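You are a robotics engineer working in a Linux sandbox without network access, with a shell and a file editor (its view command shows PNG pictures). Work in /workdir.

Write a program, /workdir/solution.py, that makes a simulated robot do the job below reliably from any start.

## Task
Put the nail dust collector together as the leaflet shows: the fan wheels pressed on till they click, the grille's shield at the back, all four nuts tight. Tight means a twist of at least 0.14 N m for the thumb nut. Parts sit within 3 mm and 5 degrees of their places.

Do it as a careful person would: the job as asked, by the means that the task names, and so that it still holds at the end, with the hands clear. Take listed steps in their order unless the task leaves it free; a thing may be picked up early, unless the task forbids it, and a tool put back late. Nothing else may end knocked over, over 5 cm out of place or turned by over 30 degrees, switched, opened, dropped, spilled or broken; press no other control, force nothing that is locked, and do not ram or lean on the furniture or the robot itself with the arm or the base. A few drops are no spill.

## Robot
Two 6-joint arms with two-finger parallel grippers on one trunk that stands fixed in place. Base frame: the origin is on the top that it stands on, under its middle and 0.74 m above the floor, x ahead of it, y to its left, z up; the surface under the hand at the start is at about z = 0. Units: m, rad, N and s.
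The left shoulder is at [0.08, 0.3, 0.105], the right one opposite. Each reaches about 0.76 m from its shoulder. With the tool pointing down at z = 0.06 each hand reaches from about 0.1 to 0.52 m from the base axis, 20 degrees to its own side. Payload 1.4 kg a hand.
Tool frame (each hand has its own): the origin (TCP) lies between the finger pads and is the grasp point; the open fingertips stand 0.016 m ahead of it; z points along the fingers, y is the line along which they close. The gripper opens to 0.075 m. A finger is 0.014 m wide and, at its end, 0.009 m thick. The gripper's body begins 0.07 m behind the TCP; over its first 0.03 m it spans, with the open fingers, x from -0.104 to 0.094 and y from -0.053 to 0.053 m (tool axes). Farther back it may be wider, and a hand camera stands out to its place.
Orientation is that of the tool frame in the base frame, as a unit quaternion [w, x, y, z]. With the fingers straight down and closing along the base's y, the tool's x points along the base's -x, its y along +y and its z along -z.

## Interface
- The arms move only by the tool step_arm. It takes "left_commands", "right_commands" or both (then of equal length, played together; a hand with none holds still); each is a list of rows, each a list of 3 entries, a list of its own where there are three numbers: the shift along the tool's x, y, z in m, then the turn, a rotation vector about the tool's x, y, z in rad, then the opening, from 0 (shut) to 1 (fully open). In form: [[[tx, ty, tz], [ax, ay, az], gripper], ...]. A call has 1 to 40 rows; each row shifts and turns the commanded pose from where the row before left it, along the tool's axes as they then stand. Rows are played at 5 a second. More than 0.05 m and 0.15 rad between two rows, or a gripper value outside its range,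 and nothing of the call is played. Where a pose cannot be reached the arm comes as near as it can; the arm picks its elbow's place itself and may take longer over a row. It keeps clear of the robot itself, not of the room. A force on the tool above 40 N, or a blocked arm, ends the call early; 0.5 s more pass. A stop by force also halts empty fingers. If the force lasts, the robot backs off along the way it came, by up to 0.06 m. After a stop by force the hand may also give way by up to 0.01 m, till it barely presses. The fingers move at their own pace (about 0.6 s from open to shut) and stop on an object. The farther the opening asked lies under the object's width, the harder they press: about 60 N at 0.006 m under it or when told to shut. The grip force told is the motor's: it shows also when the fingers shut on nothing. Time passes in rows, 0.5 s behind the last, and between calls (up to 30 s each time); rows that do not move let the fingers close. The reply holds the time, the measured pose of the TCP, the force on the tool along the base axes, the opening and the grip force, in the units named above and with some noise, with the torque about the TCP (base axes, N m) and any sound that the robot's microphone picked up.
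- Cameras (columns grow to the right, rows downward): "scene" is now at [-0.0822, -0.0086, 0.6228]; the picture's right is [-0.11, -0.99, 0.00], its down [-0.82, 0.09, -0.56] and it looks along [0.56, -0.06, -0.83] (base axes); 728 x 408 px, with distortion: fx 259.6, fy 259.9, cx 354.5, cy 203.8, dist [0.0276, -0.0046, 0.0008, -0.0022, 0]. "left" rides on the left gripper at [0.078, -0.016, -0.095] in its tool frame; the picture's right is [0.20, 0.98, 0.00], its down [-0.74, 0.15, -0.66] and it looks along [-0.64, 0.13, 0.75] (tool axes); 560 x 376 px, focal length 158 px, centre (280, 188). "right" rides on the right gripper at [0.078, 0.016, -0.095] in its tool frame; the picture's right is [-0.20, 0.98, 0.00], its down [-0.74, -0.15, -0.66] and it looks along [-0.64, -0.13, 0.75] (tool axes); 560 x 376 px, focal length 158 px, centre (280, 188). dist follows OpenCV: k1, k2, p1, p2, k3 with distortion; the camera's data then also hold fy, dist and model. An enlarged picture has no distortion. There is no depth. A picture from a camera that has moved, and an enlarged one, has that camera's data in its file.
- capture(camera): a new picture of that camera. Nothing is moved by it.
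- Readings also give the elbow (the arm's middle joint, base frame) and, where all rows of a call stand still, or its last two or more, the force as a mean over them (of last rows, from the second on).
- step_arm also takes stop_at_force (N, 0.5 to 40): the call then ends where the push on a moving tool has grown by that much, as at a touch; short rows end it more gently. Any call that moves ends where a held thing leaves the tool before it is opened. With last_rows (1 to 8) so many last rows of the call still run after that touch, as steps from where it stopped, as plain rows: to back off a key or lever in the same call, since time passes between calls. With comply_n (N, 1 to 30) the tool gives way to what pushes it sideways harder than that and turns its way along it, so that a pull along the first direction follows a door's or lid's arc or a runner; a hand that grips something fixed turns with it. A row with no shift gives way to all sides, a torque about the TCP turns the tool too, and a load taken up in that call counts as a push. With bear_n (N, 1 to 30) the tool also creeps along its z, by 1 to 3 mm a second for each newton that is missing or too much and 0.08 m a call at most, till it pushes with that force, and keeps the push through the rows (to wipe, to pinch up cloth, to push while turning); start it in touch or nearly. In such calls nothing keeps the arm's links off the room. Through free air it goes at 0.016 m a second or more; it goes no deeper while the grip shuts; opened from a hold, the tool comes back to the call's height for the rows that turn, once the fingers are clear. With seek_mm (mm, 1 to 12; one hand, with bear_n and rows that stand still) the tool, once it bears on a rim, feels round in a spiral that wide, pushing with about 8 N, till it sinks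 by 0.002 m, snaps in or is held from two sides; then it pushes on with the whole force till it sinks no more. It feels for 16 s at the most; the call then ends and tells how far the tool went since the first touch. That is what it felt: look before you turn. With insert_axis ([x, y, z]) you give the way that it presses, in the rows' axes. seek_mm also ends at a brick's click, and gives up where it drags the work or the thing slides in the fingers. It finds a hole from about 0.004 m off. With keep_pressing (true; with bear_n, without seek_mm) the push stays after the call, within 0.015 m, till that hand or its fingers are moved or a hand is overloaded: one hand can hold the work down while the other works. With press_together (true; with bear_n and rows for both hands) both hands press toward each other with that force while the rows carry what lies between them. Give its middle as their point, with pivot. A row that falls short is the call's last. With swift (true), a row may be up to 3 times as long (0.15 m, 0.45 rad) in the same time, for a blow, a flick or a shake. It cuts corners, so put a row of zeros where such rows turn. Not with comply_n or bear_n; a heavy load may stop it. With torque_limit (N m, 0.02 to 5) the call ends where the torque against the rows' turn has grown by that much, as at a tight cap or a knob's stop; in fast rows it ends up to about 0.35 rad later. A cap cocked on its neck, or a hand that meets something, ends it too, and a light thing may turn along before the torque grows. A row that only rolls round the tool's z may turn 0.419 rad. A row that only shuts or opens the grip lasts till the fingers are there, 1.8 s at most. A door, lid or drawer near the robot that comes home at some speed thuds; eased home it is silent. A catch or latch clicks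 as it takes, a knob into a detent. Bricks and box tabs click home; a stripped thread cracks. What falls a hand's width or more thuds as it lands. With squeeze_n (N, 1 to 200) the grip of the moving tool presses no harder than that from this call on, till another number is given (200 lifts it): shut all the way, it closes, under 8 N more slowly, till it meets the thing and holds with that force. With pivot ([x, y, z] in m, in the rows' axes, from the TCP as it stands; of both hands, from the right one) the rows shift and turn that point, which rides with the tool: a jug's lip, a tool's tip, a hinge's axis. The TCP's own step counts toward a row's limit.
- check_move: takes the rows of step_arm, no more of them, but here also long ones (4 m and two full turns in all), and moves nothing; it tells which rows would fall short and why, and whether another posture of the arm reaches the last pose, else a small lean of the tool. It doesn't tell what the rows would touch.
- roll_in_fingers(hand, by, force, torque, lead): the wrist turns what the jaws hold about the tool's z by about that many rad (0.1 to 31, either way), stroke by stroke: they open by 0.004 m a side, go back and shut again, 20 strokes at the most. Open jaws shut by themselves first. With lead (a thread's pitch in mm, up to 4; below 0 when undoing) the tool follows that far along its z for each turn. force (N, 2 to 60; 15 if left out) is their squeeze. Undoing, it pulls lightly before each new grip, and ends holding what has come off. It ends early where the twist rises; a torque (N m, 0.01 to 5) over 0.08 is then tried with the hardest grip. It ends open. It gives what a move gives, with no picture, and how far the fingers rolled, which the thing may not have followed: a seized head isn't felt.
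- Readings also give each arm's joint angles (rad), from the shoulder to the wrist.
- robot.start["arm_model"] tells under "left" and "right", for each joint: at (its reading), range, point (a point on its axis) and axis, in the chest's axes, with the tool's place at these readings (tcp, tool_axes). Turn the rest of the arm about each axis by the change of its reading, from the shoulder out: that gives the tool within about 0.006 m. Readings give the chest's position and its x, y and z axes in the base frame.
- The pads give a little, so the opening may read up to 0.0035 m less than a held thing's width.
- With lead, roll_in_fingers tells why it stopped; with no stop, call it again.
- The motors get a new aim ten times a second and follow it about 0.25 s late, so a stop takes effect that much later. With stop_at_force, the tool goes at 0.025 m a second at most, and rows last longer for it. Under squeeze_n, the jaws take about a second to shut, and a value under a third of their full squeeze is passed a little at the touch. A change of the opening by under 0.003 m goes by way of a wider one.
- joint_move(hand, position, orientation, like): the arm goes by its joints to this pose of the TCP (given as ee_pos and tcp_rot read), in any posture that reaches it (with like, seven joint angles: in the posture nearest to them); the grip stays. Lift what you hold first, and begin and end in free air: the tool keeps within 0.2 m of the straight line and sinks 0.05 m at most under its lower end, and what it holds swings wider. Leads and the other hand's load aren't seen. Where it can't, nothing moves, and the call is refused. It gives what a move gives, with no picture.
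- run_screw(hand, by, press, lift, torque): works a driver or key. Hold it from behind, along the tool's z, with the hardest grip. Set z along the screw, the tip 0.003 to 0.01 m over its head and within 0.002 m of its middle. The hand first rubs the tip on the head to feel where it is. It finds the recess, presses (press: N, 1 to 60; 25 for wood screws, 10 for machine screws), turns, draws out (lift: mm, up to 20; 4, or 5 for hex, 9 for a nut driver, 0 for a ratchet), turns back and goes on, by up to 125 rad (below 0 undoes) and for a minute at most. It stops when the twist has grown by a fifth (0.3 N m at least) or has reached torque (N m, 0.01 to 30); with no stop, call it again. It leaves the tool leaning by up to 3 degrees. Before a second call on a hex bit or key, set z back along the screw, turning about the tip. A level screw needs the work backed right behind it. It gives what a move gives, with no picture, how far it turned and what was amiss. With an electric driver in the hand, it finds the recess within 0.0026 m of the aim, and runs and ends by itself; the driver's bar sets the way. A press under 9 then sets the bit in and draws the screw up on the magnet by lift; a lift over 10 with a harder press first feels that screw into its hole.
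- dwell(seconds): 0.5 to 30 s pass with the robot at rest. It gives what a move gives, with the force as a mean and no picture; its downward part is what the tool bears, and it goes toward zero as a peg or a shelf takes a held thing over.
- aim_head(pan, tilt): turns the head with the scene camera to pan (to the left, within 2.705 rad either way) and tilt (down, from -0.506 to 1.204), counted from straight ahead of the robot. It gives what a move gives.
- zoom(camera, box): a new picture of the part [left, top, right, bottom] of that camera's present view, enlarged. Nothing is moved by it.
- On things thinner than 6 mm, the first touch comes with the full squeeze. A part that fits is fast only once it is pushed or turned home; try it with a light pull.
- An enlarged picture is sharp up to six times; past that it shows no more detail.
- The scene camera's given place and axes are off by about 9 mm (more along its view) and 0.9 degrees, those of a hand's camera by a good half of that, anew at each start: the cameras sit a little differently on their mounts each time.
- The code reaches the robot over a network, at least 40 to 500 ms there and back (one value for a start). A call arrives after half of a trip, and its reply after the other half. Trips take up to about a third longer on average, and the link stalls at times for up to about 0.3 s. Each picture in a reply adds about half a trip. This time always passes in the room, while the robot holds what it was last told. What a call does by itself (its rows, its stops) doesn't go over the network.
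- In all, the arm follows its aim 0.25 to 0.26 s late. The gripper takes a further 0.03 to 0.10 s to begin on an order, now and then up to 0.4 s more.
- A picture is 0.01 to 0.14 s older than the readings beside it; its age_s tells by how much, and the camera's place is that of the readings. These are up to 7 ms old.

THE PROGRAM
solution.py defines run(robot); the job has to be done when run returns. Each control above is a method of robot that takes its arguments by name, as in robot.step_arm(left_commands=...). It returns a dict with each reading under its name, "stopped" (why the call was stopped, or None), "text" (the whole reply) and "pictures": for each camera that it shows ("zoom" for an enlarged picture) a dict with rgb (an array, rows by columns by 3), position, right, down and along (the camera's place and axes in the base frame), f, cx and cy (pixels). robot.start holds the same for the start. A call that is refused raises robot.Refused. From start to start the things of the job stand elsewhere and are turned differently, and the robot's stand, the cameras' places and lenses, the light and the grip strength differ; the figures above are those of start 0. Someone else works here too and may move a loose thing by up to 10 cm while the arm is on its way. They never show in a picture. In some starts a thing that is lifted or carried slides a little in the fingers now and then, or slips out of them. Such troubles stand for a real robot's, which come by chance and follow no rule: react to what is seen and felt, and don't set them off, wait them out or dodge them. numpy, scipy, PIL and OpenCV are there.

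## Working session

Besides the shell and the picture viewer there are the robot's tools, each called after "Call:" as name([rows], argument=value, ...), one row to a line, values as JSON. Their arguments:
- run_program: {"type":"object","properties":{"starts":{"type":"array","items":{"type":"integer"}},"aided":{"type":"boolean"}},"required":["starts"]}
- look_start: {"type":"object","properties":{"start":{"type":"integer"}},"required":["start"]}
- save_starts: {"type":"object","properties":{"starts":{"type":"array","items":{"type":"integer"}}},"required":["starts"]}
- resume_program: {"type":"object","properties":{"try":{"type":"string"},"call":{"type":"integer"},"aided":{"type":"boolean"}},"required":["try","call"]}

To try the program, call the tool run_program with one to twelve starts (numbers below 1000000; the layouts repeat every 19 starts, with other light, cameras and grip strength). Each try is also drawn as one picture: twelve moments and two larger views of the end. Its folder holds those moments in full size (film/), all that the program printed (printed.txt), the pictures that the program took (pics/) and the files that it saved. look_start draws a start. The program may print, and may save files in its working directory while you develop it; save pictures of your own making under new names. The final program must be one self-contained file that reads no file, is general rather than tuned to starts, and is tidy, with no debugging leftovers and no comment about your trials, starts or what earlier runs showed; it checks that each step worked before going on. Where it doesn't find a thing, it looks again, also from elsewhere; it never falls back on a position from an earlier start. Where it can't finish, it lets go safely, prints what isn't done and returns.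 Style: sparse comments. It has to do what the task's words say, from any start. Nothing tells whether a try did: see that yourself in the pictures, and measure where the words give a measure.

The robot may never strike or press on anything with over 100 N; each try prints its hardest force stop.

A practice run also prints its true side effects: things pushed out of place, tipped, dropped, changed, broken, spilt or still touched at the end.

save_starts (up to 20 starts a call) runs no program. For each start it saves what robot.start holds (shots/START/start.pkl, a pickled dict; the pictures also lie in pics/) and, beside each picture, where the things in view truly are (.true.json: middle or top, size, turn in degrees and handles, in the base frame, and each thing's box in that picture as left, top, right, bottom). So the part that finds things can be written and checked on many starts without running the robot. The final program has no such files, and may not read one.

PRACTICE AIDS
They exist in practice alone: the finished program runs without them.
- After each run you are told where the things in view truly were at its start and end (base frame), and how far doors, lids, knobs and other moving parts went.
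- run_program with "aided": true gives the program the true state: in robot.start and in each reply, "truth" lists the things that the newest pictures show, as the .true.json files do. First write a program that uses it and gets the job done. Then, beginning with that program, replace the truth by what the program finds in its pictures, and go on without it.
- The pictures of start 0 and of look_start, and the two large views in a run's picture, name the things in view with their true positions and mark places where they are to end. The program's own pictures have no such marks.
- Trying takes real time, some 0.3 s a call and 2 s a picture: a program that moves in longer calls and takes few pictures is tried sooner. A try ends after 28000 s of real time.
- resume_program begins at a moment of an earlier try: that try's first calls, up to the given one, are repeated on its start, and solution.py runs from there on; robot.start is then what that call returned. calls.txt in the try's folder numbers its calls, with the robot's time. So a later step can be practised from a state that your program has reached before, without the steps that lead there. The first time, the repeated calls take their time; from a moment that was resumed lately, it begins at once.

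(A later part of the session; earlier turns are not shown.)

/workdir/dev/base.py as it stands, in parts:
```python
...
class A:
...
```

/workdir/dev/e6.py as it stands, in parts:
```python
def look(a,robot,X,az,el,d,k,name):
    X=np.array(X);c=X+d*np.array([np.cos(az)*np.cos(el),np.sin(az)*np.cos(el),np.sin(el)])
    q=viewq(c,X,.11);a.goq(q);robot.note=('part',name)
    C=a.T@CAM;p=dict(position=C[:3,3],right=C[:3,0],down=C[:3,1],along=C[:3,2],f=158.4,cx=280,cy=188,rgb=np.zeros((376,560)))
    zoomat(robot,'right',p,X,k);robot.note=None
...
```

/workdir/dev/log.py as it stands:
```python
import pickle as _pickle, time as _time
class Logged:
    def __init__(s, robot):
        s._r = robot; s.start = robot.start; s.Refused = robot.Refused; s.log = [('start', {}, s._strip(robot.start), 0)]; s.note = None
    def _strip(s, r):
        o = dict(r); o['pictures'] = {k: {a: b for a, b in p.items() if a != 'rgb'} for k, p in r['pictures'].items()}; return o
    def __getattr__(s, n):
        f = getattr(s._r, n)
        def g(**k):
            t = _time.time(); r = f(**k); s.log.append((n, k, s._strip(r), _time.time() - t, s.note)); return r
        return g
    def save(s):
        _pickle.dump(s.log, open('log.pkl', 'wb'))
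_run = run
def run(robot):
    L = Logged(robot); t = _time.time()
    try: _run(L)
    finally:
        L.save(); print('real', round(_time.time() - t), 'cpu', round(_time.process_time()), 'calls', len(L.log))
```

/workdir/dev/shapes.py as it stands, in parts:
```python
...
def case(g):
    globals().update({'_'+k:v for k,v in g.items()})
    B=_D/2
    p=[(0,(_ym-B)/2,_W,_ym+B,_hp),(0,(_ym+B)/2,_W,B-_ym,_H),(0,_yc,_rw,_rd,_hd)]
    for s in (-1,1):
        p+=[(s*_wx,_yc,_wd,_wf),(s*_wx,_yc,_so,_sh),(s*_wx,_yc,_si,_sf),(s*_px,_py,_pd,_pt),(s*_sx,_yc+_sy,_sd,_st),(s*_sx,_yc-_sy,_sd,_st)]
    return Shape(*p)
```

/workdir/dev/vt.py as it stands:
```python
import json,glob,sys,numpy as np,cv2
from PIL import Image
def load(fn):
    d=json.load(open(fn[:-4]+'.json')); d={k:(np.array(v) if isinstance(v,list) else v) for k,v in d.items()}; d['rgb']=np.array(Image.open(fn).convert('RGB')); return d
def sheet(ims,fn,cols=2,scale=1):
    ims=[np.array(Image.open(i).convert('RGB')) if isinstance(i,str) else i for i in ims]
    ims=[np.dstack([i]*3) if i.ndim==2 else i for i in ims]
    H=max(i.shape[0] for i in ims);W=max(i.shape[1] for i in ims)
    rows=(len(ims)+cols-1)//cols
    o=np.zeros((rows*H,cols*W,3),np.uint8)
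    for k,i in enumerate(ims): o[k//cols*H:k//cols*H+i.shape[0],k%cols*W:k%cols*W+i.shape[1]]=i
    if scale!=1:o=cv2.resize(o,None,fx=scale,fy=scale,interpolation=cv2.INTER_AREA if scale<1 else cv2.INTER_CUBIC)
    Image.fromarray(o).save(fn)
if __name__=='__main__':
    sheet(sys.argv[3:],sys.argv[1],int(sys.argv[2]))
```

```bash
mkdir -p /workdir/src; cd /workdir/src; cat > s1_geom.py <<'EOF'
"""Assembles the nail dust collector with the right arm."""
from functools import cached_property

import cv2
import numpy as np

MM = 1e-3
DEG = np.pi / 180
UP = np.array([0, 0, 1.])


# ---------------------------------------------------------------- geometry

def unit(v):
    v = np.asarray(v, float)
    return v / np.maximum(np.linalg.norm(v, axis=-1, keepdims=True), 1e-12)


def skew(v):
    return np.array([[0, -v[2], v[1]], [v[2], 0, -v[0]], [-v[1], v[0], 0]])


def rot(v):
    return cv2.Rodrigues(np.asarray(v, float))[0]


def rotvec(R):
    v = np.array([R[2, 1] - R[1, 2], R[0, 2] - R[2, 0], R[1, 0] - R[0, 1]]) / 2
    sine, cosine = np.linalg.norm(v), (np.trace(R) - 1) / 2
    return v * np.arctan2(sine, cosine) / max(sine, 1e-12) if cosine > -.9 else cv2.Rodrigues(R)[0].ravel()


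def pose(p=(0, 0, 0), R=None):
    T = np.eye(4)
    T[:3, 3] = p
    if R is not None:
        T[:3, :3] = R
    return T


def flat(x, y, yaw=0., z=0.):
    return pose([x, y, z], rot([0, 0, yaw]))


def inv(T):
    return pose(-T[:3, :3].T @ T[:3, 3], T[:3, :3].T)


def move(T, P):
    return np.asarray(P, float) @ T[:3, :3].T + T[:3, 3]


def twist(x):
    return pose(x[:3], rot(x[3:6]))


def untwist(T):
    return np.r_[T[:3, 3], rotvec(T[:3, :3])]


def adjoint(T):
    R = T[:3, :3]
    return np.block([[R, skew(T[:3, 3]) @ R], [np.zeros((3, 3)), R]])


def raised(T, height):
    return pose(height * UP) @ T


def yaw_of(T):
    return np.arctan2(T[1, 0] - T[0, 1], T[0, 0] + T[1, 1])


def lean_of(T):
    return np.arccos(np.clip(T[2, 2], -1, 1))


def levelled(T, z=0.):
    return flat(T[0, 3], T[1, 3], yaw_of(T), z)


def wrap(angle, period=2 * np.pi):
    return (angle + period / 2) % period - period / 2


def apart(A, B):
    return np.linalg.norm(A[:2, 3] - B[:2, 3])


# ---------------------------------------------------------------- kinematics of the right arm

FOOT = np.array([.06, -.3])
JOINT_POINTS = np.array([[.06, -.3, .064], [.08, -.3, .105], [.08, -.3, .369],
                         [.325, -.3, .429], [.3989, -.3, .429], [.4343, -.3, .429]])
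JOINT_AXES = np.array([[0, 0, 1.], [0, 1, 0], [0, 1, 0], [0, 1, 0], [0, 0, -1], [1, 0, 0]])
Q_ZERO = np.array([0, 0, 1, 0, 1, 0]) * np.pi / 2
Q_LOW = np.array([-1.2, -1.45, .45, -1.46, .4, -1.96])
Q_HIGH = np.array([2.2, 1.95, 2.95, 1.46, 2.74, 1.96])
TOOL_ZERO = pose([.5653, -.3, .385], [[0, 0, 1], [0, 1, 0], [-1, 0, 0]])
SHOULDER = np.eye(6)[1]


def chain(q):
    """Tool pose, and a point on each joint's axis with its direction."""
    R, t = np.eye(3), np.zeros(3)
    points, axes = [], []
    for p, a, angle in zip(JOINT_POINTS, JOINT_AXES, q - Q_ZERO):
        points.append(R @ p + t)
        axes.append(R @ a)
        R = R @ rot(a * angle)
        t = points[-1] - R @ p
    return pose(t, R) @ TOOL_ZERO, np.array(points), np.array(axes)


def fk(q):
    return chain(q)[0]


def ik(T, slack=0.):
    wrist = move(T, [-.044, 0, -.1664])
    q1 = np.arctan2(*(wrist[:2] - FOOT)[::-1])
    R = rot([0, 0, -q1]) @ T[:3, :3] @ TOOL_ZERO[:3, :3].T
    pitch = np.arctan2(-R[2, 0], R[0, 0])
    r = np.hypot(*(wrist[:2] - FOOT)) - .02 - .0739 * np.cos(pitch)
    z = wrist[2] - .105 + .0739 * np.sin(pitch)
    upper, fore = .264, np.hypot(.245, .06)
    cosine = (r * r + z * z - upper * upper - fore * fore) / (2 * upper * fore)
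    if abs(cosine) > 1:
        return None
    bend = np.arccos(cosine)
    q2 = np.arctan2(r, z) - np.arctan2(fore * np.sin(bend), upper + fore * cosine)
    q3 = bend + np.arctan2(.06, .245)
    q = np.array([q1, q2, q3, pitch - q2 - q3 + np.pi / 2,
                  np.arccos(np.clip(R[1, 0], -1, 1)), np.arctan2(-R[1, 2], R[1, 1])])
    return q if np.all(q > Q_LOW - slack) and np.all(q < Q_HIGH + slack) else None


def polar(reach, bearing):
    return FOOT + reach * np.array([np.cos(bearing), np.sin(bearing)])


def reach_of(T):
    return np.linalg.norm(T[:2, 3] - FOOT)


def bearing_of(T):
    return np.arctan2(*(T[:2, 3] - FOOT)[::-1])


def hand_points(gap):
    """Points on the surface of the fingers, the gripper's body and its camera, in the tool frame."""
    points = []
    for s in (0, 5, 11, 18, 26, 35, 45, 56, 68, 80):
        back, front = np.interp(s, [0, 55, 80], [7, 59, 100]), 7 + s * .08
        for x in np.linspace(-back, front, int((back + front) / 11) + 2):
            thick = np.interp(x, [-back - 1, -back / 3], [7, np.interp(s, [18, 64], [9, 24])])
            points += [(x, side * (gap / MM / 2 + y), 16 - s) for side in (-1, 1) for y in (0, thick)]
    points += [(x, y, z) for x in (-104, -75, -45, -15, 16) for y in (-53, -26, 0, 26, 53) for z in (-70, -100)]
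    points += [(x, y, z) for x in (45, 70, 96) for y in (-3, 37) for z in (-84, -120)]
    points += [(x - 44, y, z) for x, y in ((38, 0), (0, 38), (-38, 0), (0, -38)) for z in (-135, -175)]
    return np.array(points) * MM
EOF
cat > s2_shapes.py <<'EOF'


# ---------------------------------------------------------------- shapes of the parts

class Shape:
    """Upright boxes (x, y, width, depth, top) and discs (x, y, diameter, top) in mm; later ones override earlier."""

    def __init__(self, *prisms):
        self.prisms = [np.array(p, float) * MM for p in prisms]
        self.top = max(p[-1] for p in self.prisms)
        self.half = np.max([np.abs(p[:2]) + (p[2:4] if len(p) == 5 else p[2]) / 2 for p in self.prisms], 0)
        self.round = len(self.prisms[0]) == 4

    def height(self, xy):
        h = np.zeros(xy.shape[:-1])
        for p in self.prisms:
            dx, dy = np.abs(xy[..., 0] - p[0]), np.abs(xy[..., 1] - p[1])
            h[np.hypot(dx, dy) < p[2] / 2 if len(p) == 4 else (dx < p[2] / 2) & (dy < p[3] / 2)] = p[-1]
        return h

    @cached_property
    def grid(self):
        gx, gy = (np.arange(-h - MM, h + MM, MM / 2) for h in self.half)
        return self.height(np.stack(np.meshgrid(gx, gy, indexing='ij'), -1))

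    @cached_property
    def sole(self):
        gx, gy = (np.linspace(-h, h, int(h / .008) + 3) for h in self.half)
        xy = np.stack(np.meshgrid(gx, gy), -1).reshape(-1, 2)
        if self.round:
            xy = unit(xy) * np.abs(xy).max(1, keepdims=True)
        return np.c_[xy, np.zeros(len(xy))]

    @staticmethod
    def upright_edge(xy, low, high):
        z = np.linspace(low, high, max(0, int((high - low) / MM)) + 2)[2:-2]
        return np.c_[np.tile(xy, (len(z), 1)), z, np.tile([0, 0, 1, 1], (len(z), 1))]

    @cached_property
    def edges(self):
        """Rows of point, direction and the height of the wall that stands on the edge (1 where none does)."""
        edges = []
        for p in self.prisms:
            if len(p) == 4:
                a = np.linspace(0, 2 * np.pi, max(24, int(2 * np.pi * p[2] / MM)), endpoint=False)
                out = np.c_[np.cos(a), np.sin(a)]
                xy = p[:2] + out * p[2] / 2
            else:
                xy, out = [], []
                for n in np.array([[1., 0], [0, 1], [-1, 0], [0, -1]]):
                    t = n[::-1] * [-1, 1]
                    s = np.linspace(-1, 1, int(abs(t @ p[2:4]) / MM) + 2)[1:-1, None]
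                    xy.append(p[:2] + (n + s * t) * p[2:4] / 2)
                    out.append(np.tile(n, (len(s), 1)))
                    corner = p[:2] + (n + t) * p[2:4] / 2
                    h = np.sort(self.height(corner + np.array([[1, 1], [1, -1], [-1, 1], [-1, -1]]) * .2 * MM))
                    edges.append(self.upright_edge(corner, *(h[2:] if h[3] - h[2] > h[1] - h[0] else h[:2])))
                xy, out = np.vstack(xy), np.vstack(out)
            inner, outer = self.height(xy - out * .2 * MM), self.height(xy + out * .2 * MM)
            wall = np.abs(inner - outer)
            ok = (wall > .1 * MM) & (inner == p[-1])
            along = np.c_[-out[:, 1], out[:, 0], 0 * wall]
            edges.append(np.c_[xy, np.maximum(inner, outer), along, np.ones(len(xy))][ok])
            edges.append(np.c_[xy, np.minimum(inner, outer), along, wall][ok])
        return np.vstack(edges)

    def outline(self, eye):
        edges = [self.edges]
        for p in self.prisms:
            d = eye[:2] - p[:2]
            if len(p) == 4 and np.hypot(*d) > p[2]:
                for a in np.arctan2(d[1], d[0]) + np.array([1, -1]) * np.arccos(p[2] / 2 / np.hypot(*d)):
                    n = np.array([np.cos(a), np.sin(a)])
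                    heights = self.height(p[:2] + n * (p[2] / 2 + np.array([[.2], [-.2]]) * MM))
                    edges.append(self.upright_edge(p[:2] + n * p[2] / 2, *heights))
        return np.vstack(edges)

    def hides(self, P, eye, skip=1.2 * MM):
        ray = unit(eye - P) + 1e-9
        a, b = (np.r_[-self.half, 0] - P) / ray, (np.r_[self.half, self.top] - P) / ray
        near, far = np.maximum(np.minimum(a, b).max(1), skip), np.maximum(a, b).min(1)
        hit = np.flatnonzero(far > near)
        s = near[hit, None] + (far - near)[hit, None] * np.linspace(0, 1, 40) ** 1.5
        X = P[hit, None] + ray[hit, None] * s[..., None]
        i = np.clip(np.rint((X[..., :2] + self.half + MM) / (MM / 2)).astype(int), 0, np.array(self.grid.shape) - 1)
        hidden = np.zeros(len(P), bool)
        hidden[hit] = (self.grid[i[..., 0], i[..., 1]] > np.maximum(X[..., 2], 0) + .4 * MM).any(1)
        return hidden


WELLS = [(-43.4, 29.5), (43.4, 29.5)]
STUDS = [(x, 29.5 + y) for x in (-98, 98) for y in (-36, 36)]
SHAPES = {
    'case': Shape((0, -53.1, 220, 58.6, 42), (0, 29.3, 220, 106.2, 64.8), (0, 29.5, 171.5, 85.7, 41.4),
                  *[(x, y, d, z) for x, y in WELLS for d, z in ((78, 5.5), (43.1, 16.4), (36.1, 7.7))],
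                  *[(x, y, 4.6, 78.5) for x, y in STUDS], (-60, -57, 8, 46.4), (60, -57, 8, 46.4)),
    'motor': Shape((0, 0, 31.8, 18.6), (0, 0, 26.7, 19.7), (0, 0, 10, 19.9), (0, 0, 4.8, 27.5)),
    'wheel': Shape((0, 0, 73, 6.4), (0, 0, 70.1, 6.2), (0, 0, 23.3, 16)),
    'guard': Shape((0, 0, 169.6, 83.7, 2.8), (0, 0, 5.2, 83.7, 22)),
    'filter': Shape((0, 0, 78.4, 83.2, 8.8), (0, 0, 74.3, 78.4, 8.6), (0, 0, 6.2, 40.3, 20.3)),
    'grille': Shape((0, 0, 220, 106, 3), (0, 51.4, 90.4, 3.2, 28), *[(x, y - 29.5, 7, 0) for x, y in STUDS]),
    'nut': Shape((0, 0, 21.4, 14.8), (0, 0, 19.6, 16.4)),
    'rest': Shape((0, 0, 194, 47, 11), (0, 0, 186, 42, 31)),
}
EOF
cat > s3_view.py <<'EOF'


# ---------------------------------------------------------------- pictures and edge fitting

class View:
    def __init__(self, picture):
        rgb = np.asarray(picture['rgb'])
        self.f, self.centre = picture['f'], np.array([picture['cx'], picture['cy']]) - .5
        if picture.get('dist') is not None:
            ideal = np.array([[self.f, 0, self.centre[0]], [0, self.f, self.centre[1]], [0, 0, 1]])
            real = ideal.copy()
            real[1, 1] = picture['fy']
            rgb = cv2.undistort(rgb, real, np.asarray(picture['dist'], float), None, ideal)
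        self.rgb = rgb
        self.size = np.array(rgb.shape[1::-1])
        self.log = np.log(cv2.GaussianBlur(rgb.astype(np.float32), (0, 0), .7) + 40)
        U, _, V = np.linalg.svd(np.c_[picture['right'], picture['down'], picture['along']])
        self.T = pose(picture['position'], U @ V)
        self.mask = np.zeros(rgb.shape[:2], np.uint8)

    def project(self, X):
        return X[..., :2] / np.maximum(X[..., 2:], 1e-3) * self.f + self.centre

    def shows(self, u, border=3):
        i = np.rint(np.clip(u, 0, self.size - 1)).astype(int)
        return ((u > border) & (u < self.size - 1 - border)).all(-1) & (self.mask[i[..., 1], i[..., 0]] == 0)

    def cover(self, X):
        hull = cv2.convexHull(np.clip(self.project(X), -2e4, 2e4).astype(np.int32))
        cv2.fillConvexPoly(self.mask, hull, 1)

    @staticmethod
    def sample(image, u):
        u = u.astype(np.float32)
        return cv2.remap(image, u[..., 0], u[..., 1], cv2.INTER_LINEAR, borderMode=cv2.BORDER_REPLICATE)

    def visible(self, shape, T, others=(), gap=3.):
        """Edge points in sight of a shape at T (camera frame), with their pixels and normals."""
        eye = inv(T)[:3, 3]
        E = shape.outline(eye)
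        X = move(T, E[:, :3])
        u = self.project(X)
        along = self.project(X + E[:, 3:6] @ T[:3, :3].T * MM) - u
        normal = unit(along)[:, ::-1] * [-1, 1]
        wall = self.project(X + np.outer(np.minimum(E[:, 6], .02), T[:3, 2])) - u
        ok = (X[:, 2] > .03) & self.shows(u) & ((E[:, 6] == 1) | (np.abs((wall * normal).sum(1)) > 4))
        walk = np.cumsum(np.minimum(np.linalg.norm(np.diff(u, axis=0, prepend=u[:1]), axis=1) / gap, 1))
        ok &= np.diff(np.floor(walk), prepend=0) > 0
        ok[ok] = ~shape.hides(E[ok, :3], eye)
        for other, place in others:
            ok[ok] = ~other.hides(move(inv(place), X[ok]), inv(place)[:3, 3])
        return E[ok, :3], u[ok], normal[ok]

    def edges(self, u, normal, reach):
        """Offsets and strengths of the three strongest edges along each normal."""
        s = np.arange(-reach - 1, reach + 1.01, .5)
        line = u[:, None] + normal[:, None] * s[:, None]
        along = (normal[:, ::-1] * [-1, 1])[:, None]
        profile = sum(self.sample(self.log, line + along * k) for k in (-1.2, 0, 1.2)) / 3
        slope = np.linalg.norm(profile[:, 2:] - profile[:, :-2], axis=2)
        a, b, c = slope[:, :-2], slope[:, 1:-1], slope[:, 2:]
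        peak = np.where((b > a) & (b >= c) & (b > .012) & self.shows(line[:, 2:-2], 1), b, 0)
        offset = s[2:-2] + .25 * (a - c) / np.minimum(a - 2 * b + c, -1e-9)
        best = np.argsort(-peak, 1)[:, :3]
        return np.take_along_axis(offset, best, 1), np.take_along_axis(peak, best, 1)

    def fit(self, shape, T, spread, reaches=(8, 4, 2.5), others=()):
        """Refines T on the picture's edges; spread is its uncertainty in the shape's own axes.

        Returns the pose, the share of the edges that were found and the information gained.
        """
        guess, prior = T, np.diag(np.asarray(spread, float) ** -2)
        for reach in reaches:
            P, u, normal = self.visible(shape, T, others)
            if len(P) < 12:
                return guess, 0., 0 * prior
            offset, strength = self.edges(u, normal, reach)
            merit = np.minimum(strength / .08, 1) * np.sqrt(strength / np.maximum(strength[:, :1], 1e-9))
            rows = np.arange(len(P))
            for scale in np.geomspace(reach / 1.5, max(reach / 4, .6), 5):
                X = move(T, P)
                miss = ((self.project(X) - u) * normal).sum(1)[:, None] - offset
                vote = merit / (1 + (miss / scale) ** 2) ** 2
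                miss, vote = miss[rows, vote.argmax(1)], vote.max(1)
                push = np.c_[normal, -(normal * X[:, :2] / X[:, 2:]).sum(1)] * self.f / X[:, 2:] @ T[:3, :3]
                J = np.c_[push, np.cross(P, push)]
                weighted = J.T * vote / (2 * scale) ** 2
                information = weighted @ J
                T = T @ twist(-np.linalg.solve(information + prior, weighted @ miss + prior @ untwist(inv(guess) @ T)))
        return T, np.mean((np.abs(miss) < 1) & (vote > .05)), information

    @cached_property
    def gradient(self):
        smooth = cv2.GaussianBlur(self.log, (0, 0), 1.2)
        gx, gy = (cv2.Sobel(smooth, cv2.CV_32F, *k) / 8 for k in ((1, 0), (0, 1)))
        return np.dstack([(gx * gx).sum(2), 2 * (gx * gy).sum(2), (gy * gy).sum(2)])

    def search(self, shape, T, span, others=(), count=3):
        """The poses that match best when the outline is shifted by up to span pixels."""
        P, _, normal = self.visible(shape, T, others, gap=7)
        if len(P) < 8:
            return [T]
        X = move(T, P)
        u = self.project(X)
        pan, tilt = (self.project(X @ rot(a / self.f).T) - u for a in np.eye(3)[:2])
        s = np.arange(-span, span + .1, 1.5)
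        weights = np.c_[normal[:, 0] ** 2, normal[:, 0] * normal[:, 1], normal[:, 1] ** 2].astype(np.float32)
        score = np.zeros((len(s), len(s)), np.float32)
        for i, a in enumerate(s):
            G = self.sample(self.gradient, u + a * pan + s[:, None, None] * tilt)
            across = np.maximum((G * weights).sum(2), 0)
            score[i] = (np.minimum(np.sqrt(across) / .03, 1) * (across / (G[..., 0] + G[..., 2] + 1e-4)) ** 2).mean(1)
        peaks = sorted(np.argwhere(score == cv2.dilate(score, np.ones((3, 3)))), key=lambda p: -score[tuple(p)])
        return [pose(R=rot(np.array([s[i], s[j], 0]) / self.f)) @ T for i, j in peaks[:count]]
EOF
cat > s4_arm.py <<'EOF'


# ---------------------------------------------------------------- the arm

OPEN = .075
CAMERA = pose([.07785, .01628, -.09543], rot(rotvec(np.array(
    [[-.20294, -.73871, -.64275], [.97919, -.1531, -.13321], [0, -.65641, .75441]]))))
RUN_UP = np.array([.015, -.04, -.035, .035, .03, .03])


class Trouble(Exception):
    pass


class Arm:
    """Joint angles are true ones (reading plus calibrated error), apart from aim, which the motors are given."""

    def __init__(self, robot):
        self.robot = robot
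        self.offset, self.mount, self.flex = np.zeros(6), CAMERA, .4 * DEG
        self.lag = np.array([4, -10, -6, 7, 7, 8]) * 1e-3
        self.opening = OPEN
        self.read(robot.start)
        self.aim = self.reading.copy()

    def read(self, reply):
        self.reply = reply
        self.gap = reply['right_finger_gap']
        q = np.delete(reply['right_joint angles'], 2)
        T, points, axes = chain(q)
        # The position is given more finely than the angles.
        J = np.cross(axes, T[:3, 3] - points).T
        self.reading = q + J.T @ np.linalg.solve(J @ J.T + .06 * np.eye(3), reply['right_ee_pos'] - T[:3, 3])
        return reply

    def error(self, q):
        return self.offset + np.eye(6)[3] * self.flex * np.cos(q[1:4].sum() - np.pi / 2) * np.sin(q[4])

    @property
    def q(self):
        return self.reading + self.error(self.reading)

    @property
    def tool(self):
        return fk(self.q)

    @property
    def target(self):
        return self.aim + self.error(self.aim)

    def play(self, aims, **options):
        """One row for each aim; returns why the motion was stopped, if it was."""
        for first in range(0, len(aims), 40):
            batch = aims[first:first + 40]
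            poses = [fk(q) for q in [self.aim, *batch]]
            steps = [untwist(inv(a) @ b) for a, b in zip(poses, poses[1:])]
            rows = [[s[:3].tolist(), s[3:].tolist(), float(np.clip(self.opening / OPEN, 0, 1))] for s in steps]
            self.read(self.robot.step_arm(right_commands=rows, **options))
            self.aim = batch[-1].copy()
            if self.reply['stopped']:
                self.aim = self.reading.copy()
                return self.reply['stopped']

    def follow(self, path, pace=.03, **options):
        """Goes through the postures with about pace metres a row."""
        knots = np.array([self.aim] + [q - self.error(q) for q in path])
        fine = np.vstack([knots[:1]] + [np.linspace(a, b, int(np.abs(b - a).max() / .1) + 2)[1:]
                                        for a, b in zip(knots, knots[1:])])
        poses = [fk(q) for q in fine]
        steps = np.array([untwist(inv(a) @ b) for a, b in zip(poses, poses[1:])])
        cost = np.max([np.linalg.norm(steps[:, :3], axis=1) / pace,
                       np.linalg.norm(steps[:, 3:], axis=1) / min(.135, 8 * pace),
                       np.abs(np.diff(fine, axis=0)).max(1) / .2], 0)
        time = np.r_[0, np.cumsum(cost + 1e-6)]
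        at = np.linspace(0, time[-1], int(time[-1]) + 2)[1:]
        return self.play(np.array([np.interp(at, time, column) for column in fine.T]).T, **options)

    def grip(self, opening, **options):
        self.opening = opening
        return self.play([self.aim], **options)

    def settle(self, goal, points=((0, 0, 0),), tolerance=.7 * MM, tries=8):
        """Friction stops each joint short of its aim, so it always runs up from the same side and is corrected."""
        want = move(fk(goal), points)
        for attempt in range(tries):
            aim = goal - self.error(goal) - self.lag
            if np.abs(aim + RUN_UP - self.aim).max() > .07:
                self.follow([goal + RUN_UP], .015)
            self.play([aim + RUN_UP * k for k in (.5, 1, 1, 2 / 3, 1 / 3, 0)])
            self.lag = np.clip(self.lag + (self.q - goal) * (.6 if attempt else .9), -.06, .06)
            miss = np.abs((move(self.tool, points) - want) * [1, 1, .5]).max()
            if miss < tolerance * (1 + attempt / 8):
                break
        return miss

    def look(self, points=None, margin=.015):
        """A hand camera picture, enlarged to take in the given points."""
        camera = self.tool @ self.mount
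        box = None
        if points is not None:
            whole = View(self.robot.start['pictures']['right'])
            X = move(inv(camera), points)
            u = whole.project(X)
            rim = (margin * whole.f / np.maximum(X[:, 2:], .03))
            low, high = np.maximum((u - rim).min(0), 0), np.minimum((u + rim).max(0), whole.size)
            half = whole.size / 2 * np.clip(((high - low) / whole.size).max(), 1 / 4.5, 1)
            middle = np.clip((low + high) / 2, half, whole.size - half)
            if half[0] < .42 * whole.size[0]:
                box = np.r_[middle - half, middle + half].tolist()
        if box:
            view = View(self.robot.zoom(camera='right', box=box)['pictures']['zoom'])
        else:
            view = View(self.robot.capture(camera='right')['pictures']['right'])
        view.T = camera
        for side in (-1, 1):
            finger = [(x, side * (self.gap / MM / 2 + y), z)
                      for z, xs, ys in ((18, (-9, 9), (-2, 5)), (-20, (-45, 14), (-2, 10)), (-66, (-70, 17), (-2, 27)))
                      for x in xs for y in ys]
            view.cover(move(inv(self.mount), np.array(finger) * MM))
        return view
EOF
cat > s5_world.py <<'EOF'


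# ---------------------------------------------------------------- the things on the table

class Thing:
    def __init__(self, kind, T):
        self.kind, self.shape, self.T = kind, SHAPES[kind], T
        self.seat = None

    def corners(self, T=None):
        x, y = self.shape.half
        box = [(a, b, c) for a in (-x, x) for b in (-y, y) for c in (0, self.shape.top)]
        return move(self.T if T is None else T, box)


class Relief:
    """Heights over the table, spread sideways by a margin."""
    CELL, LOW, SIZE = .002, np.array([-.3, -1.]), np.array([640, 760])

    def __init__(self, things, fixed=None, margin=0.):
        self.map = np.zeros(self.SIZE, np.float32) if fixed is None else fixed.copy()
        for thing in things:
            corners = thing.corners()
            (i, j), (k, m) = self.cell(corners.min(0)), self.cell(corners.max(0)) + 2
            xy = self.LOW + self.CELL * np.stack(np.mgrid[i:k, j:m], -1)
            h = thing.shape.height(move(inv(levelled(thing.T)), np.dstack([xy, 0 * xy[..., 0]]))[..., :2])
            patch = self.map[i:k, j:m]
            patch[:] = np.maximum(patch, np.where(h > 0, h + thing.T[2, 3], 0)[:patch.shape[0], :patch.shape[1]])
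        size = 2 * int(round(margin / self.CELL)) + 1
        self.map = cv2.dilate(self.map, cv2.getStructuringElement(cv2.MORPH_ELLIPSE, (size, size)))

    @classmethod
    def cell(cls, P):
        return np.clip(np.rint((P[..., :2] - cls.LOW) / cls.CELL).astype(int), 0, cls.SIZE - 1)

    def at(self, P):
        i = self.cell(P)
        return self.map[i[..., 0], i[..., 1]]

    def clearance(self, P):
        return (P[..., 2] - self.at(P)).min(-1)


def robot_relief():
    """The arm's own foot, the camera's pole and the idle hand."""
    heights = np.zeros(Relief.SIZE, np.float32)
    for xy, radius, height in (((.06, -.33), .04, .012), ((.06, -.27), .04, .012), ((.06, -.235), .035, .012),
                               (FOOT, .05, .12), ((0, 0), .037, .7)):
        cv2.circle(heights, Relief.cell(np.array(xy))[::-1].tolist(), int(radius / Relief.CELL), height, -1)
    heights[:Relief.cell(np.array([.52, 0]))[0], Relief.cell(np.array([0, .23]))[1]:] = .7
    return heights


def arm_points(q, hand):
    T, joints, axes = chain(q)
    links = np.vstack([np.linspace(joints[2], joints[3], 6), joints[4:]])
    return np.vstack([move(T, hand), *[links + axes[1] * side - .035 * UP for side in (-.04, 0, .04)]]), joints[1], axes[1]


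def plan_travel(start, goal, hand, relief, room=.018):
    """The straight way between two postures, with the shoulder raised wherever something is in the way."""
    length = max(np.linalg.norm(fk(start)[:3, 3] - fk(goal)[:3, 3]) / .015, np.abs(goal - start).max() / .08)
    line = np.linspace(start, goal, int(length) + 2)
    lifts = np.arange(0, 1.1, .025)
    need = []
    for q in line:
        P, pivot, axis = arm_points(q, hand)
        turns = np.array([rot(-axis * lift).T for lift in lifts])
        free = relief.clearance((P - pivot) @ turns + pivot) > room
        if not free.any():
            return None
        need.append(lifts[free.argmax()])
    # The shoulder's angle follows the hull of its limits, so the arm rises once and comes down once.
    limit = line[:, 1] - np.array(need)
    limit = np.minimum(limit, np.minimum(np.r_[limit[1:], limit[-1]], np.r_[limit[0], limit[:-1]]) + .01)
    hull = [0]
    while hull[-1] < len(line) - 1:
        i = hull[-1]
        hull.append(i + 1 + int(np.argmin((limit[i + 1:] - limit[i]) / np.arange(1, len(line) - i))))
    line[:, 1] = np.maximum(np.interp(np.arange(len(line)), hull, limit[hull]), Q_LOW[1])
    return line
EOF
cd ..; cat > dev/lib.py <<'EOF'
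import glob,pickle,sys,time,json
for _f in sorted(glob.glob('/workdir/src/s[1-9]*.py')): exec(compile(open(_f).read(),_f,'exec'))
from vt import load,sheet
np.set_printoptions(precision=2,suppress=True,linewidth=200)
def draw(view,shape,T,k=1,img=None,colour=(255,0,0),others=()):
    if img is None:
        img=cv2.resize(view.rgb,None,fx=k,fy=k,interpolation=cv2.INTER_CUBIC)
        m=cv2.resize(view.mask,None,fx=k,fy=k,interpolation=cv2.INTER_NEAREST);img[(m>0)&(cv2.erode(m,np.ones((3,3)))==0)]=(0,255,255)
    P,u,n=view.visible(shape,T,others,gap=5)
    for p in (u+.5)*k-.5: cv2.circle(img,tuple(np.rint(p*16).astype(int)),10,colour,-1,cv2.LINE_AA,4)
    return img
EOF
cat > dev/t.py <<'EOF'
from lib import *
import kin
rng=np.random.default_rng(0)
for i in range(5):
    q=rng.uniform(Q_LOW,Q_HIGH);q[1]=abs(q[1])/2;q[2]/=2;q[2]+=.3;print(abs(fk(q)-kin.fk(q)).max(),ik(fk(q))-q if ik(fk(q)) is not None else None)
t=time.time()
for i in range(1000):fk(q)
print(time.time()-t,len(hand_points(.05)))
T=flat(.45,-.22,2.3);t=time.time();r=Relief([Thing('case',T)],robot_relief(),.012);print(time.time()-t)
D=rot([0,np.pi,0]);t=time.time();p=plan_travel(ik(pose([.3,0,.04],D)),ik(pose([.4,-.5,.04],D)),hand_points(.05),r);print(time.time()-t,[round(fk(q)[2,3],3) for q in p])
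print(CAMERA)
EOF
python3 dev/t.py
```

```text
3.3306690738754696e-16 [-0. -0.  0. -0.  0.  0.]
1.249000902703301e-16 [ 0. -0.  0.  0.  0.  0.]
1.1102230246251565e-16 [-0.  0.  0. -0.  0.  0.]
1.6653345369377348e-16 [-0. -0.  0. -0.  0.  0.]
1.3877787807814457e-16 [ 0.  0.  0. -0.  0.  0.]
0.2210404872894287 318
0.03301882743835449
0.1286299228668213 [np.float64(0.04), np.float64(0.05), np.float64(0.06), np.float64(0.07), np.float64(0.079), np.float64(0.089), np.float64(0.099), np.float64(0.108), np.float64(0.117), np.float64(0.122), np.float64(0.122), np.float64(0.121), np.float64(0.121), np.float64(0.12), np.float64(0.12), np.float64(0.119), np.float64(0.119), np.float64(0.118), np.float64(0.118), np.float64(0.117), np.float64(0.117), np.float64(0.116), np.float64(0.116), np.float64(0.115), np.float64(0.115), np.float64(0.114), np.float64(0.114), np.float64(0.111), np.float64(0.102), np.float64(0.092), np.float64(0.082), np.float64(0.071), np.float64(0.061), np.float64(0.05), np.float64(0.04)]
[[-0.2  -0.74 -0.64  0.08]
 [ 0.98 -0.15 -0.13  0.02]
 [-0.   -0.66  0.75 -0.1 ]
 [ 0.    0.    0.    1.  ]]
```

```bash
cd /workdir; cat > src/s6_calib.py <<'EOF'


# ---------------------------------------------------------------- calibration on the case

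DOWN = np.diag([-1., 1, -1])


def locate(view, shape, T, spread, span, others=(), enough=.7):
    """Searches span pixels round T (camera frame); returns the best pose, its quality and its information."""
    spread = np.asarray(spread, float)
    guesses = [T]
    if spread[5] * shape.half.max() * view.f / T[2, 3] > 2.5 and not shape.round:
        guesses = [T @ twist([0, 0, z * spread[2], 0, 0, a * spread[5]]) for z in (0, -.7, .7) for a in (0, -.8, .8)]
    best = T, 0., np.zeros((6, 6))
    for guess in guesses:
        for start in view.search(shape, guess, span, others):
            result = view.fit(shape, start, spread, (8, 5, 3, 2.5), others)
            if result[1] > best[1]:
                best = result
        if best[1] > enough:
            break
    return best


class Calibration:
    """Joint offsets (6), camera mount (6) and wrist flex (1), from views of the case standing on the table."""
    SPREAD = np.r_[[1.3 * DEG] * 6, [4 * MM] * 3, [.7 * DEG] * 3, .2 * DEG]

    def __init__(self, arm):
        self.arm = arm
        self.x = np.zeros(13)
        self.stands, self.sights = [], []

    def new_stand(self, T):
        self.stands.append(T)
        self.solve()

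    def slopes(self, q, stand):
        tool, points, axes = chain(q)
        seen = inv(tool @ self.arm.mount) @ self.stands[stand]
        J = np.zeros((6, 13 + 3 * len(self.stands)))
        J[:, :6] = -adjoint(inv(self.stands[stand])) @ np.c_[np.cross(points, axes), axes].T
        J[:, 6:12] = -adjoint(inv(seen))
        J[:, 12] = J[:, 3] * np.cos(q[1:4].sum() - np.pi / 2) * np.sin(q[4])
        J[[0, 1, 5], 13 + 3 * stand + np.arange(3)] = 1
        noise = J[:, :6] @ J[:, :6].T * (.08 * DEG) ** 2 + np.diag(np.repeat([.3 * MM, .12 * DEG], 3) ** 2)
        return seen, J, noise

    def solve(self):
        arm = self.arm
        prior = np.r_[self.SPREAD, [.025, .025, .06] * len(self.stands)] ** -2
        for _ in range(4):
            H, b = np.diag(prior), prior * np.r_[self.x, np.zeros(3 * len(self.stands))]
            for reading, stand, T, covariance in self.sights:
                seen, J, noise = self.slopes(reading + arm.error(reading), stand)
                miss, weight = untwist(inv(T) @ seen), np.linalg.inv(noise + covariance)
                weight /= 1 + miss @ weight @ miss / 40 * (len(self.sights) > 2)
                H, b = H + J.T @ weight @ J, b + J.T @ weight @ miss
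            step = -np.linalg.solve(H, b)
            self.x += step[:13]
            self.stands = [T @ flat(*d) for T, d in zip(self.stands, step[13:].reshape(-1, 3))]
            arm.offset, arm.mount, arm.flex = self.x[:6].copy(), CAMERA @ twist(self.x[6:12]), .4 * DEG + self.x[12]
        self.covariance = np.linalg.inv(H)

    def expect(self, q):
        seen, J, noise = self.slopes(q, len(self.stands) - 1)
        return seen, np.sqrt(np.diag(J @ self.covariance @ J.T + noise))

    def gain(self, q):
        _, J, noise = self.slopes(q, len(self.stands) - 1)
        return np.linalg.slogdet(np.eye(6) + np.linalg.solve(noise, J @ self.covariance @ J.T))[1]

    def add(self, view):
        seen, spread = self.expect(self.arm.q)
        span = np.clip(2.5 * spread[:2].max() * view.f / seen[2, 3], 5, 45)
        T, quality, information = locate(view, SHAPES['case'], seen, spread * 1.5 + np.repeat([MM, .3 * DEG], 3), span)
        if quality > .6:
            covariance = np.linalg.inv(information + np.eye(6))
            self.sights.append((self.arm.reading, len(self.stands) - 1, T, covariance))
            self.solve()
        return quality
EOF
cat > dev/t.py <<'EOF'
from lib import *
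class R: pass
def shots(run):
    L=pickle.load(open(f'runs/{run}/log.pkl','rb'));fs=sorted(glob.glob(f'runs/{run}/pics/*.png'))[3:];out=[];last=L[0][2]
    for e in L[1:]:
        if 'right_ee_pos' in e[2]: last=e[2]
        for c in e[2]['pictures']: out.append((fs[len(out)],e[4],last,e[1]))
    return L,out
rng=np.random.default_rng(0)
for run in('007_start0','007_start7'):
    L,S=shots(run);S=[s for s in S if s[0].endswith('right.png')]
    t=[t for t in L[0][2]['truth'] if 'case' in t['name']][0];W=flat(*t['centre'][:2],t['yaw']*DEG)
    for rep in range(4):
        r=R();r.start=L[0][2];a=Arm(r);c=Calibration(a);c.new_stand(W@flat(*rng.normal(0,[.015,.015,.035])));qs=[];t0=time.time()
        for i in rng.permutation(len(S))[:6 if rep else 36]:
            a.read(S[i][2]);r.capture=lambda camera:{'pictures':{'right':load(S[i][0])}}
            qs.append(c.add(a.look()))
        print(np.array(qs)[:8],round(time.time()-t0,1),'off',c.x[:6]/DEG,c.x[6:9]/MM,c.x[9:]/DEG,untwist(inv(W)@c.stands[0])[[0,1,5]]/[MM,MM,DEG])
EOF
python3 dev/t.py
```

```text
[0.8  0.78 0.8  0.   0.8  0.73 0.82 0.73] 14.2 off [ 0.    0.24 -0.22 -1.73  0.69  2.84] [ 4.47 -0.09 -1.27] [ 0.13 -0.25  0.48  0.01] [-5.55 -7.33 -0.1 ]
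[0.84 0.93 0.77 0.82 0.84 0.86] 1.9 off [ 0.    0.02 -0.23 -1.43  0.83  2.88] [ 4.29 -1.07 -0.88] [ 0.26 -0.13  0.62 -0.02] [-4.94 -6.11 -0.16]
[0.82 0.8  0.84 0.86 0.78 0.81] 2.5 off [ 0.    0.27 -0.34 -1.79  0.66  2.81] [ 4.5  -0.11 -0.64] [ 0.21 -0.33  0.4   0.06] [-6.03 -8.29  0.02]
[0.6  0.82 0.78 0.75 0.89 0.84] 8.0 off [ 0.    0.16 -0.66 -0.84  1.09  2.25] [ 3.5  -2.45  1.73] [-0.21 -0.02  0.54  0.01] [-7.25 -7.61  0.56]
[0.88 0.89 0.91 0.91 0.88 0.89 0.78 0.89] 14.8 off [ 0.   -0.02  0.5  -0.36 -2.5  -1.71] [-4.93 -0.44  4.98] [-0.12  0.34  0.08 -0.06] [ 4.85 -3.86  0.55]
[0.78 0.9  0.94 0.89 0.91 0.89] 2.9 off [-0.   -0.45  0.6  -0.4  -2.41 -1.52] [-2.97 -1.79  5.67] [ 0.11  0.17 -0.17 -0.04] [ 4.55 -5.19  0.44]
[0.88 0.86 0.87 0.88 0.91 0.91] 2.7 off [-0.    0.14  0.38 -0.58 -2.41 -1.37] [-4.42  0.45  4.44] [-0.05  0.25  0.09  0.03] [ 2.62 -4.16  0.07]
[0.9  0.79 0.89 0.86 0.91 0.83] 7.5 off [ 0.    0.36 -0.13 -0.02 -2.62 -1.87] [-4.83 -1.41  5.29] [-0.04  0.38  0.04 -0.02] [ 4.82 -5.1   0.69]
```

```bash
cd /workdir; cat > dev/x1.py <<'EOF'

np.set_printoptions(precision=1,suppress=True,linewidth=200)
PARK=np.array([0,-.35,.85,.3,1.57,0])
class X:
    def __init__(s,robot):
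        s.robot=robot;s.arm=Arm(robot);s.fixed=robot_relief();s.things=[];s.held=None
    def relief(s,margin,skip=()): return Relief([t for t in s.things if t not in skip and t is not s.held],s.fixed,margin)
    def hand(s):
        P=hand_points(max(s.arm.gap,s.arm.opening))
        return P if s.held is None else np.vstack([P,move(s.grip,s.held.shape.sole)])
    def travel(s,goal,pace=.03):
        path=plan_travel(s.arm.target,goal,s.hand(),s.relief(.012))
        r=s.arm.follow(list(path),pace)
        if r: print('STOP',r)
    def survey(s):
        s.arm.follow([PARK]);s.robot.aim_head(pan=-.55,tilt=.85)
        for t in s.robot.capture(camera='scene')['truth']:
            k=t['name'].split()[-1]
            if k in SHAPES: s.things.append(Thing(k,flat(*t['centre'][:2],t['yaw']*DEG)))
            if k=='leaflet':
                T=flat(*t['centre'][:2],t['yaw']*DEG);w,d=np.array(t['size'][:2])/2
                for y in np.linspace(-d,d,30):
                    P=Relief.cell(move(T,[(-w,y,0),(w,y,0),(w,d,0),(-w,d,0)]))[:,::-1].astype(np.int32);m=np.zeros_like(s.fixed);cv2.fillConvexPoly(m,P,float(min(.27,.02+(y+d)*1.7)));s.fixed=np.maximum(s.fixed,m)
        s.case=s.all('case')[0]
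    def all(s,k): return sorted([t for t in s.things if t.kind==k],key=lambda t:reach_of(t.T))
    def calibrate(s,count):
        c=s.cal;c.new_stand(s.case.T);rng=np.random.default_rng(0);relief=s.relief(.03);hand=hand_points(OPEN);qs=[]
        target=move(s.case.T,[0,.01,.04]);b=bearing_of(s.case.T)
        while len(qs)<60:
            R=rot([0,0,b])@rot([rng.uniform(-.7,.7),-rng.uniform(0,1.1),0])@DOWN@rot([0,0,rng.uniform(-1.7,1.7)])
            d=CAMERA[:3,:3]@unit([rng.uniform(-.35,.35),rng.uniform(-.55,-.35),1])
            q=ik(pose(target-R@(d*rng.uniform(.18,.27)+CAMERA[:3,3]),R))
            if q is not None and relief.clearance(arm_points(q,hand)[0])>.04 and (R@d)[2]<-.65: qs.append(q)
        for i in range(count):
            q=qs.pop(int(np.argmax([c.gain(q)-.15*np.abs(q-s.arm.q).sum() for q in qs])))
            s.travel(q+RUN_UP);s.arm.follow([q],.01);print(round(c.add(s.arm.look()),2),end=' ');s.case.T=c.stands[-1]
        print('off',c.x[:6]/DEG,c.x[6:9]/MM,c.x[9:]/DEG)
    def sight(s,t,span=.012):
        v=s.arm.look(t.corners(),span+.005);C=inv(v.T);T=C@t.T
        T,q,H=locate(v,t.shape,T,[span,span,.002,.01,.01,.001 if t.shape.round else .02],min(40,span*v.f/T[2,3]),[(o.shape,C@o.T) for o in s.things if o is not t and apart(o.T,t.T)<.2])
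        T=v.T@T;print('sight',t.kind,round(q,2),untwist(inv(t.T)@T)/np.repeat([MM,DEG],3))
        if q>.35:t.T=levelled(T)
    def line(s,T,pace=.01,**k):
        A=fk(s.arm.target);d=untwist(inv(A)@T);n=int(np.linalg.norm(d[:3])/.01)+1
        r=s.arm.follow([ik(A@twist(d*(i+1)/n),.2) for i in range(n)],pace,**k)
        if r: print('STOP',r)
    def show(s,name):
        r=s.arm.reply;print(name,'t',r['clock'],'tcp',s.arm.tool[:3,3]/MM,'lag',(s.arm.tool-fk(s.arm.target))[:3,3]/MM,'F',np.array(r.get('right_mean force',r['right_wrist_force'])),'gap',round(s.arm.gap/MM,1),r['right_grip_force'],[l for l in r['text'].split('\n') if not l.startswith(('left_','right','chest','head','clock'))])
    def truth(s):
        s.travel(PARK)
        for t in s.robot.capture(camera='scene')['truth']:
            if t['name'].split()[-1] in('case','rest','filter','guard'):print(t['name'].split()[-1],t['centre'],t['yaw'],t['tilt'],end='; ')
EOF
cat > dev/e7.py <<'EOF'
def drag(s,t,h,ahead,dist,press):
    b=bearing_of(t.T);e=np.array([np.cos(b),np.sin(b),0]);p=t.T[:3,3]+h*UP-ahead*e
    s.arm.opening=0
    for tilt in np.arange(20,70,5)*DEG:
        R=rot([0,0,b])@rot([0,-tilt,0])@DOWN@rot([0,0,1.5]);T=pose(p+.009*np.sin(tilt)*UP-R[:,2]*.016,R)
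        if ik(raised(T,.035)) is not None and ik(T) is not None and ik(T)[2]>.6:break
    s.travel(ik(raised(T,.035)));s.show(f'over {t.kind} {tilt/DEG:.0f} {T[:3,3]/MM}')
    s.line(raised(T,-press),.015);s.show('press')
    s.line(pose(-e*dist)@raised(T,-press),.008);s.show('drag')
    s.line(pose(-e*dist)@raised(T,.04),.015);t.T=pose(-e*dist)@t.T
def run(robot):
    s=X(robot);s.survey();s.cal=Calibration(s.arm);old=s.case.T;s.calibrate(5)
    D=flat(*FOOT,bearing_of(s.case.T)-bearing_of(old))@flat(*-FOOT)
    for t in s.things:
        if t is not s.case:t.T=D@t.T
    drag(s,s.all('rest')[0],.035,0.0,.035,.035)
    drag(s,s.all('filter')[1],.009,.027,.03,.035)
    drag(s,s.all('guard')[0],.003,.025,.025,.035)
    s.truth()
    s.arm.opening=.03;best=None
    for yaw in (0,np.pi):
        for tilt in np.arange(-40,41,5)*DEG:
            G=s.case.T@flat(0,-.0186,yaw,.051)@DOWN@rot4(tilt)@pose([0,0,-.011])
            if ik(raised(G,.03)) is not None and ik(G) is not None and (best is None or abs(tilt)<best[0]):best=(abs(tilt),G)
    G=best[1];s.travel(ik(raised(G,.03)));print('tilt',best[0]/DEG,s.arm.settle(ik(G))/MM);s.show('at')
    s.arm.grip(0);s.show('shut');s.arm.read(robot.dwell(seconds=1));s.show('dwell')
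    s.line(raised(G,.03));s.show('lift');s.arm.read(robot.dwell(seconds=1));s.show('dwell');s.arm.look()
    G2=pose([-.07,-.01,0])@G;s.line(raised(G2,.03));s.show('moved');s.arm.look();s.line(raised(G2,-.003));s.show('down');s.arm.grip(.03);s.show('open');s.line(raised(G2,.04));s.truth()
def rot4(t): return pose(R=rot([0,t,0]))
EOF
cat src/s[1-6]*.py dev/x1.py dev/e7.py dev/log.py > solution.py; python3 -c "import solution"
```

```text
(no output)
```

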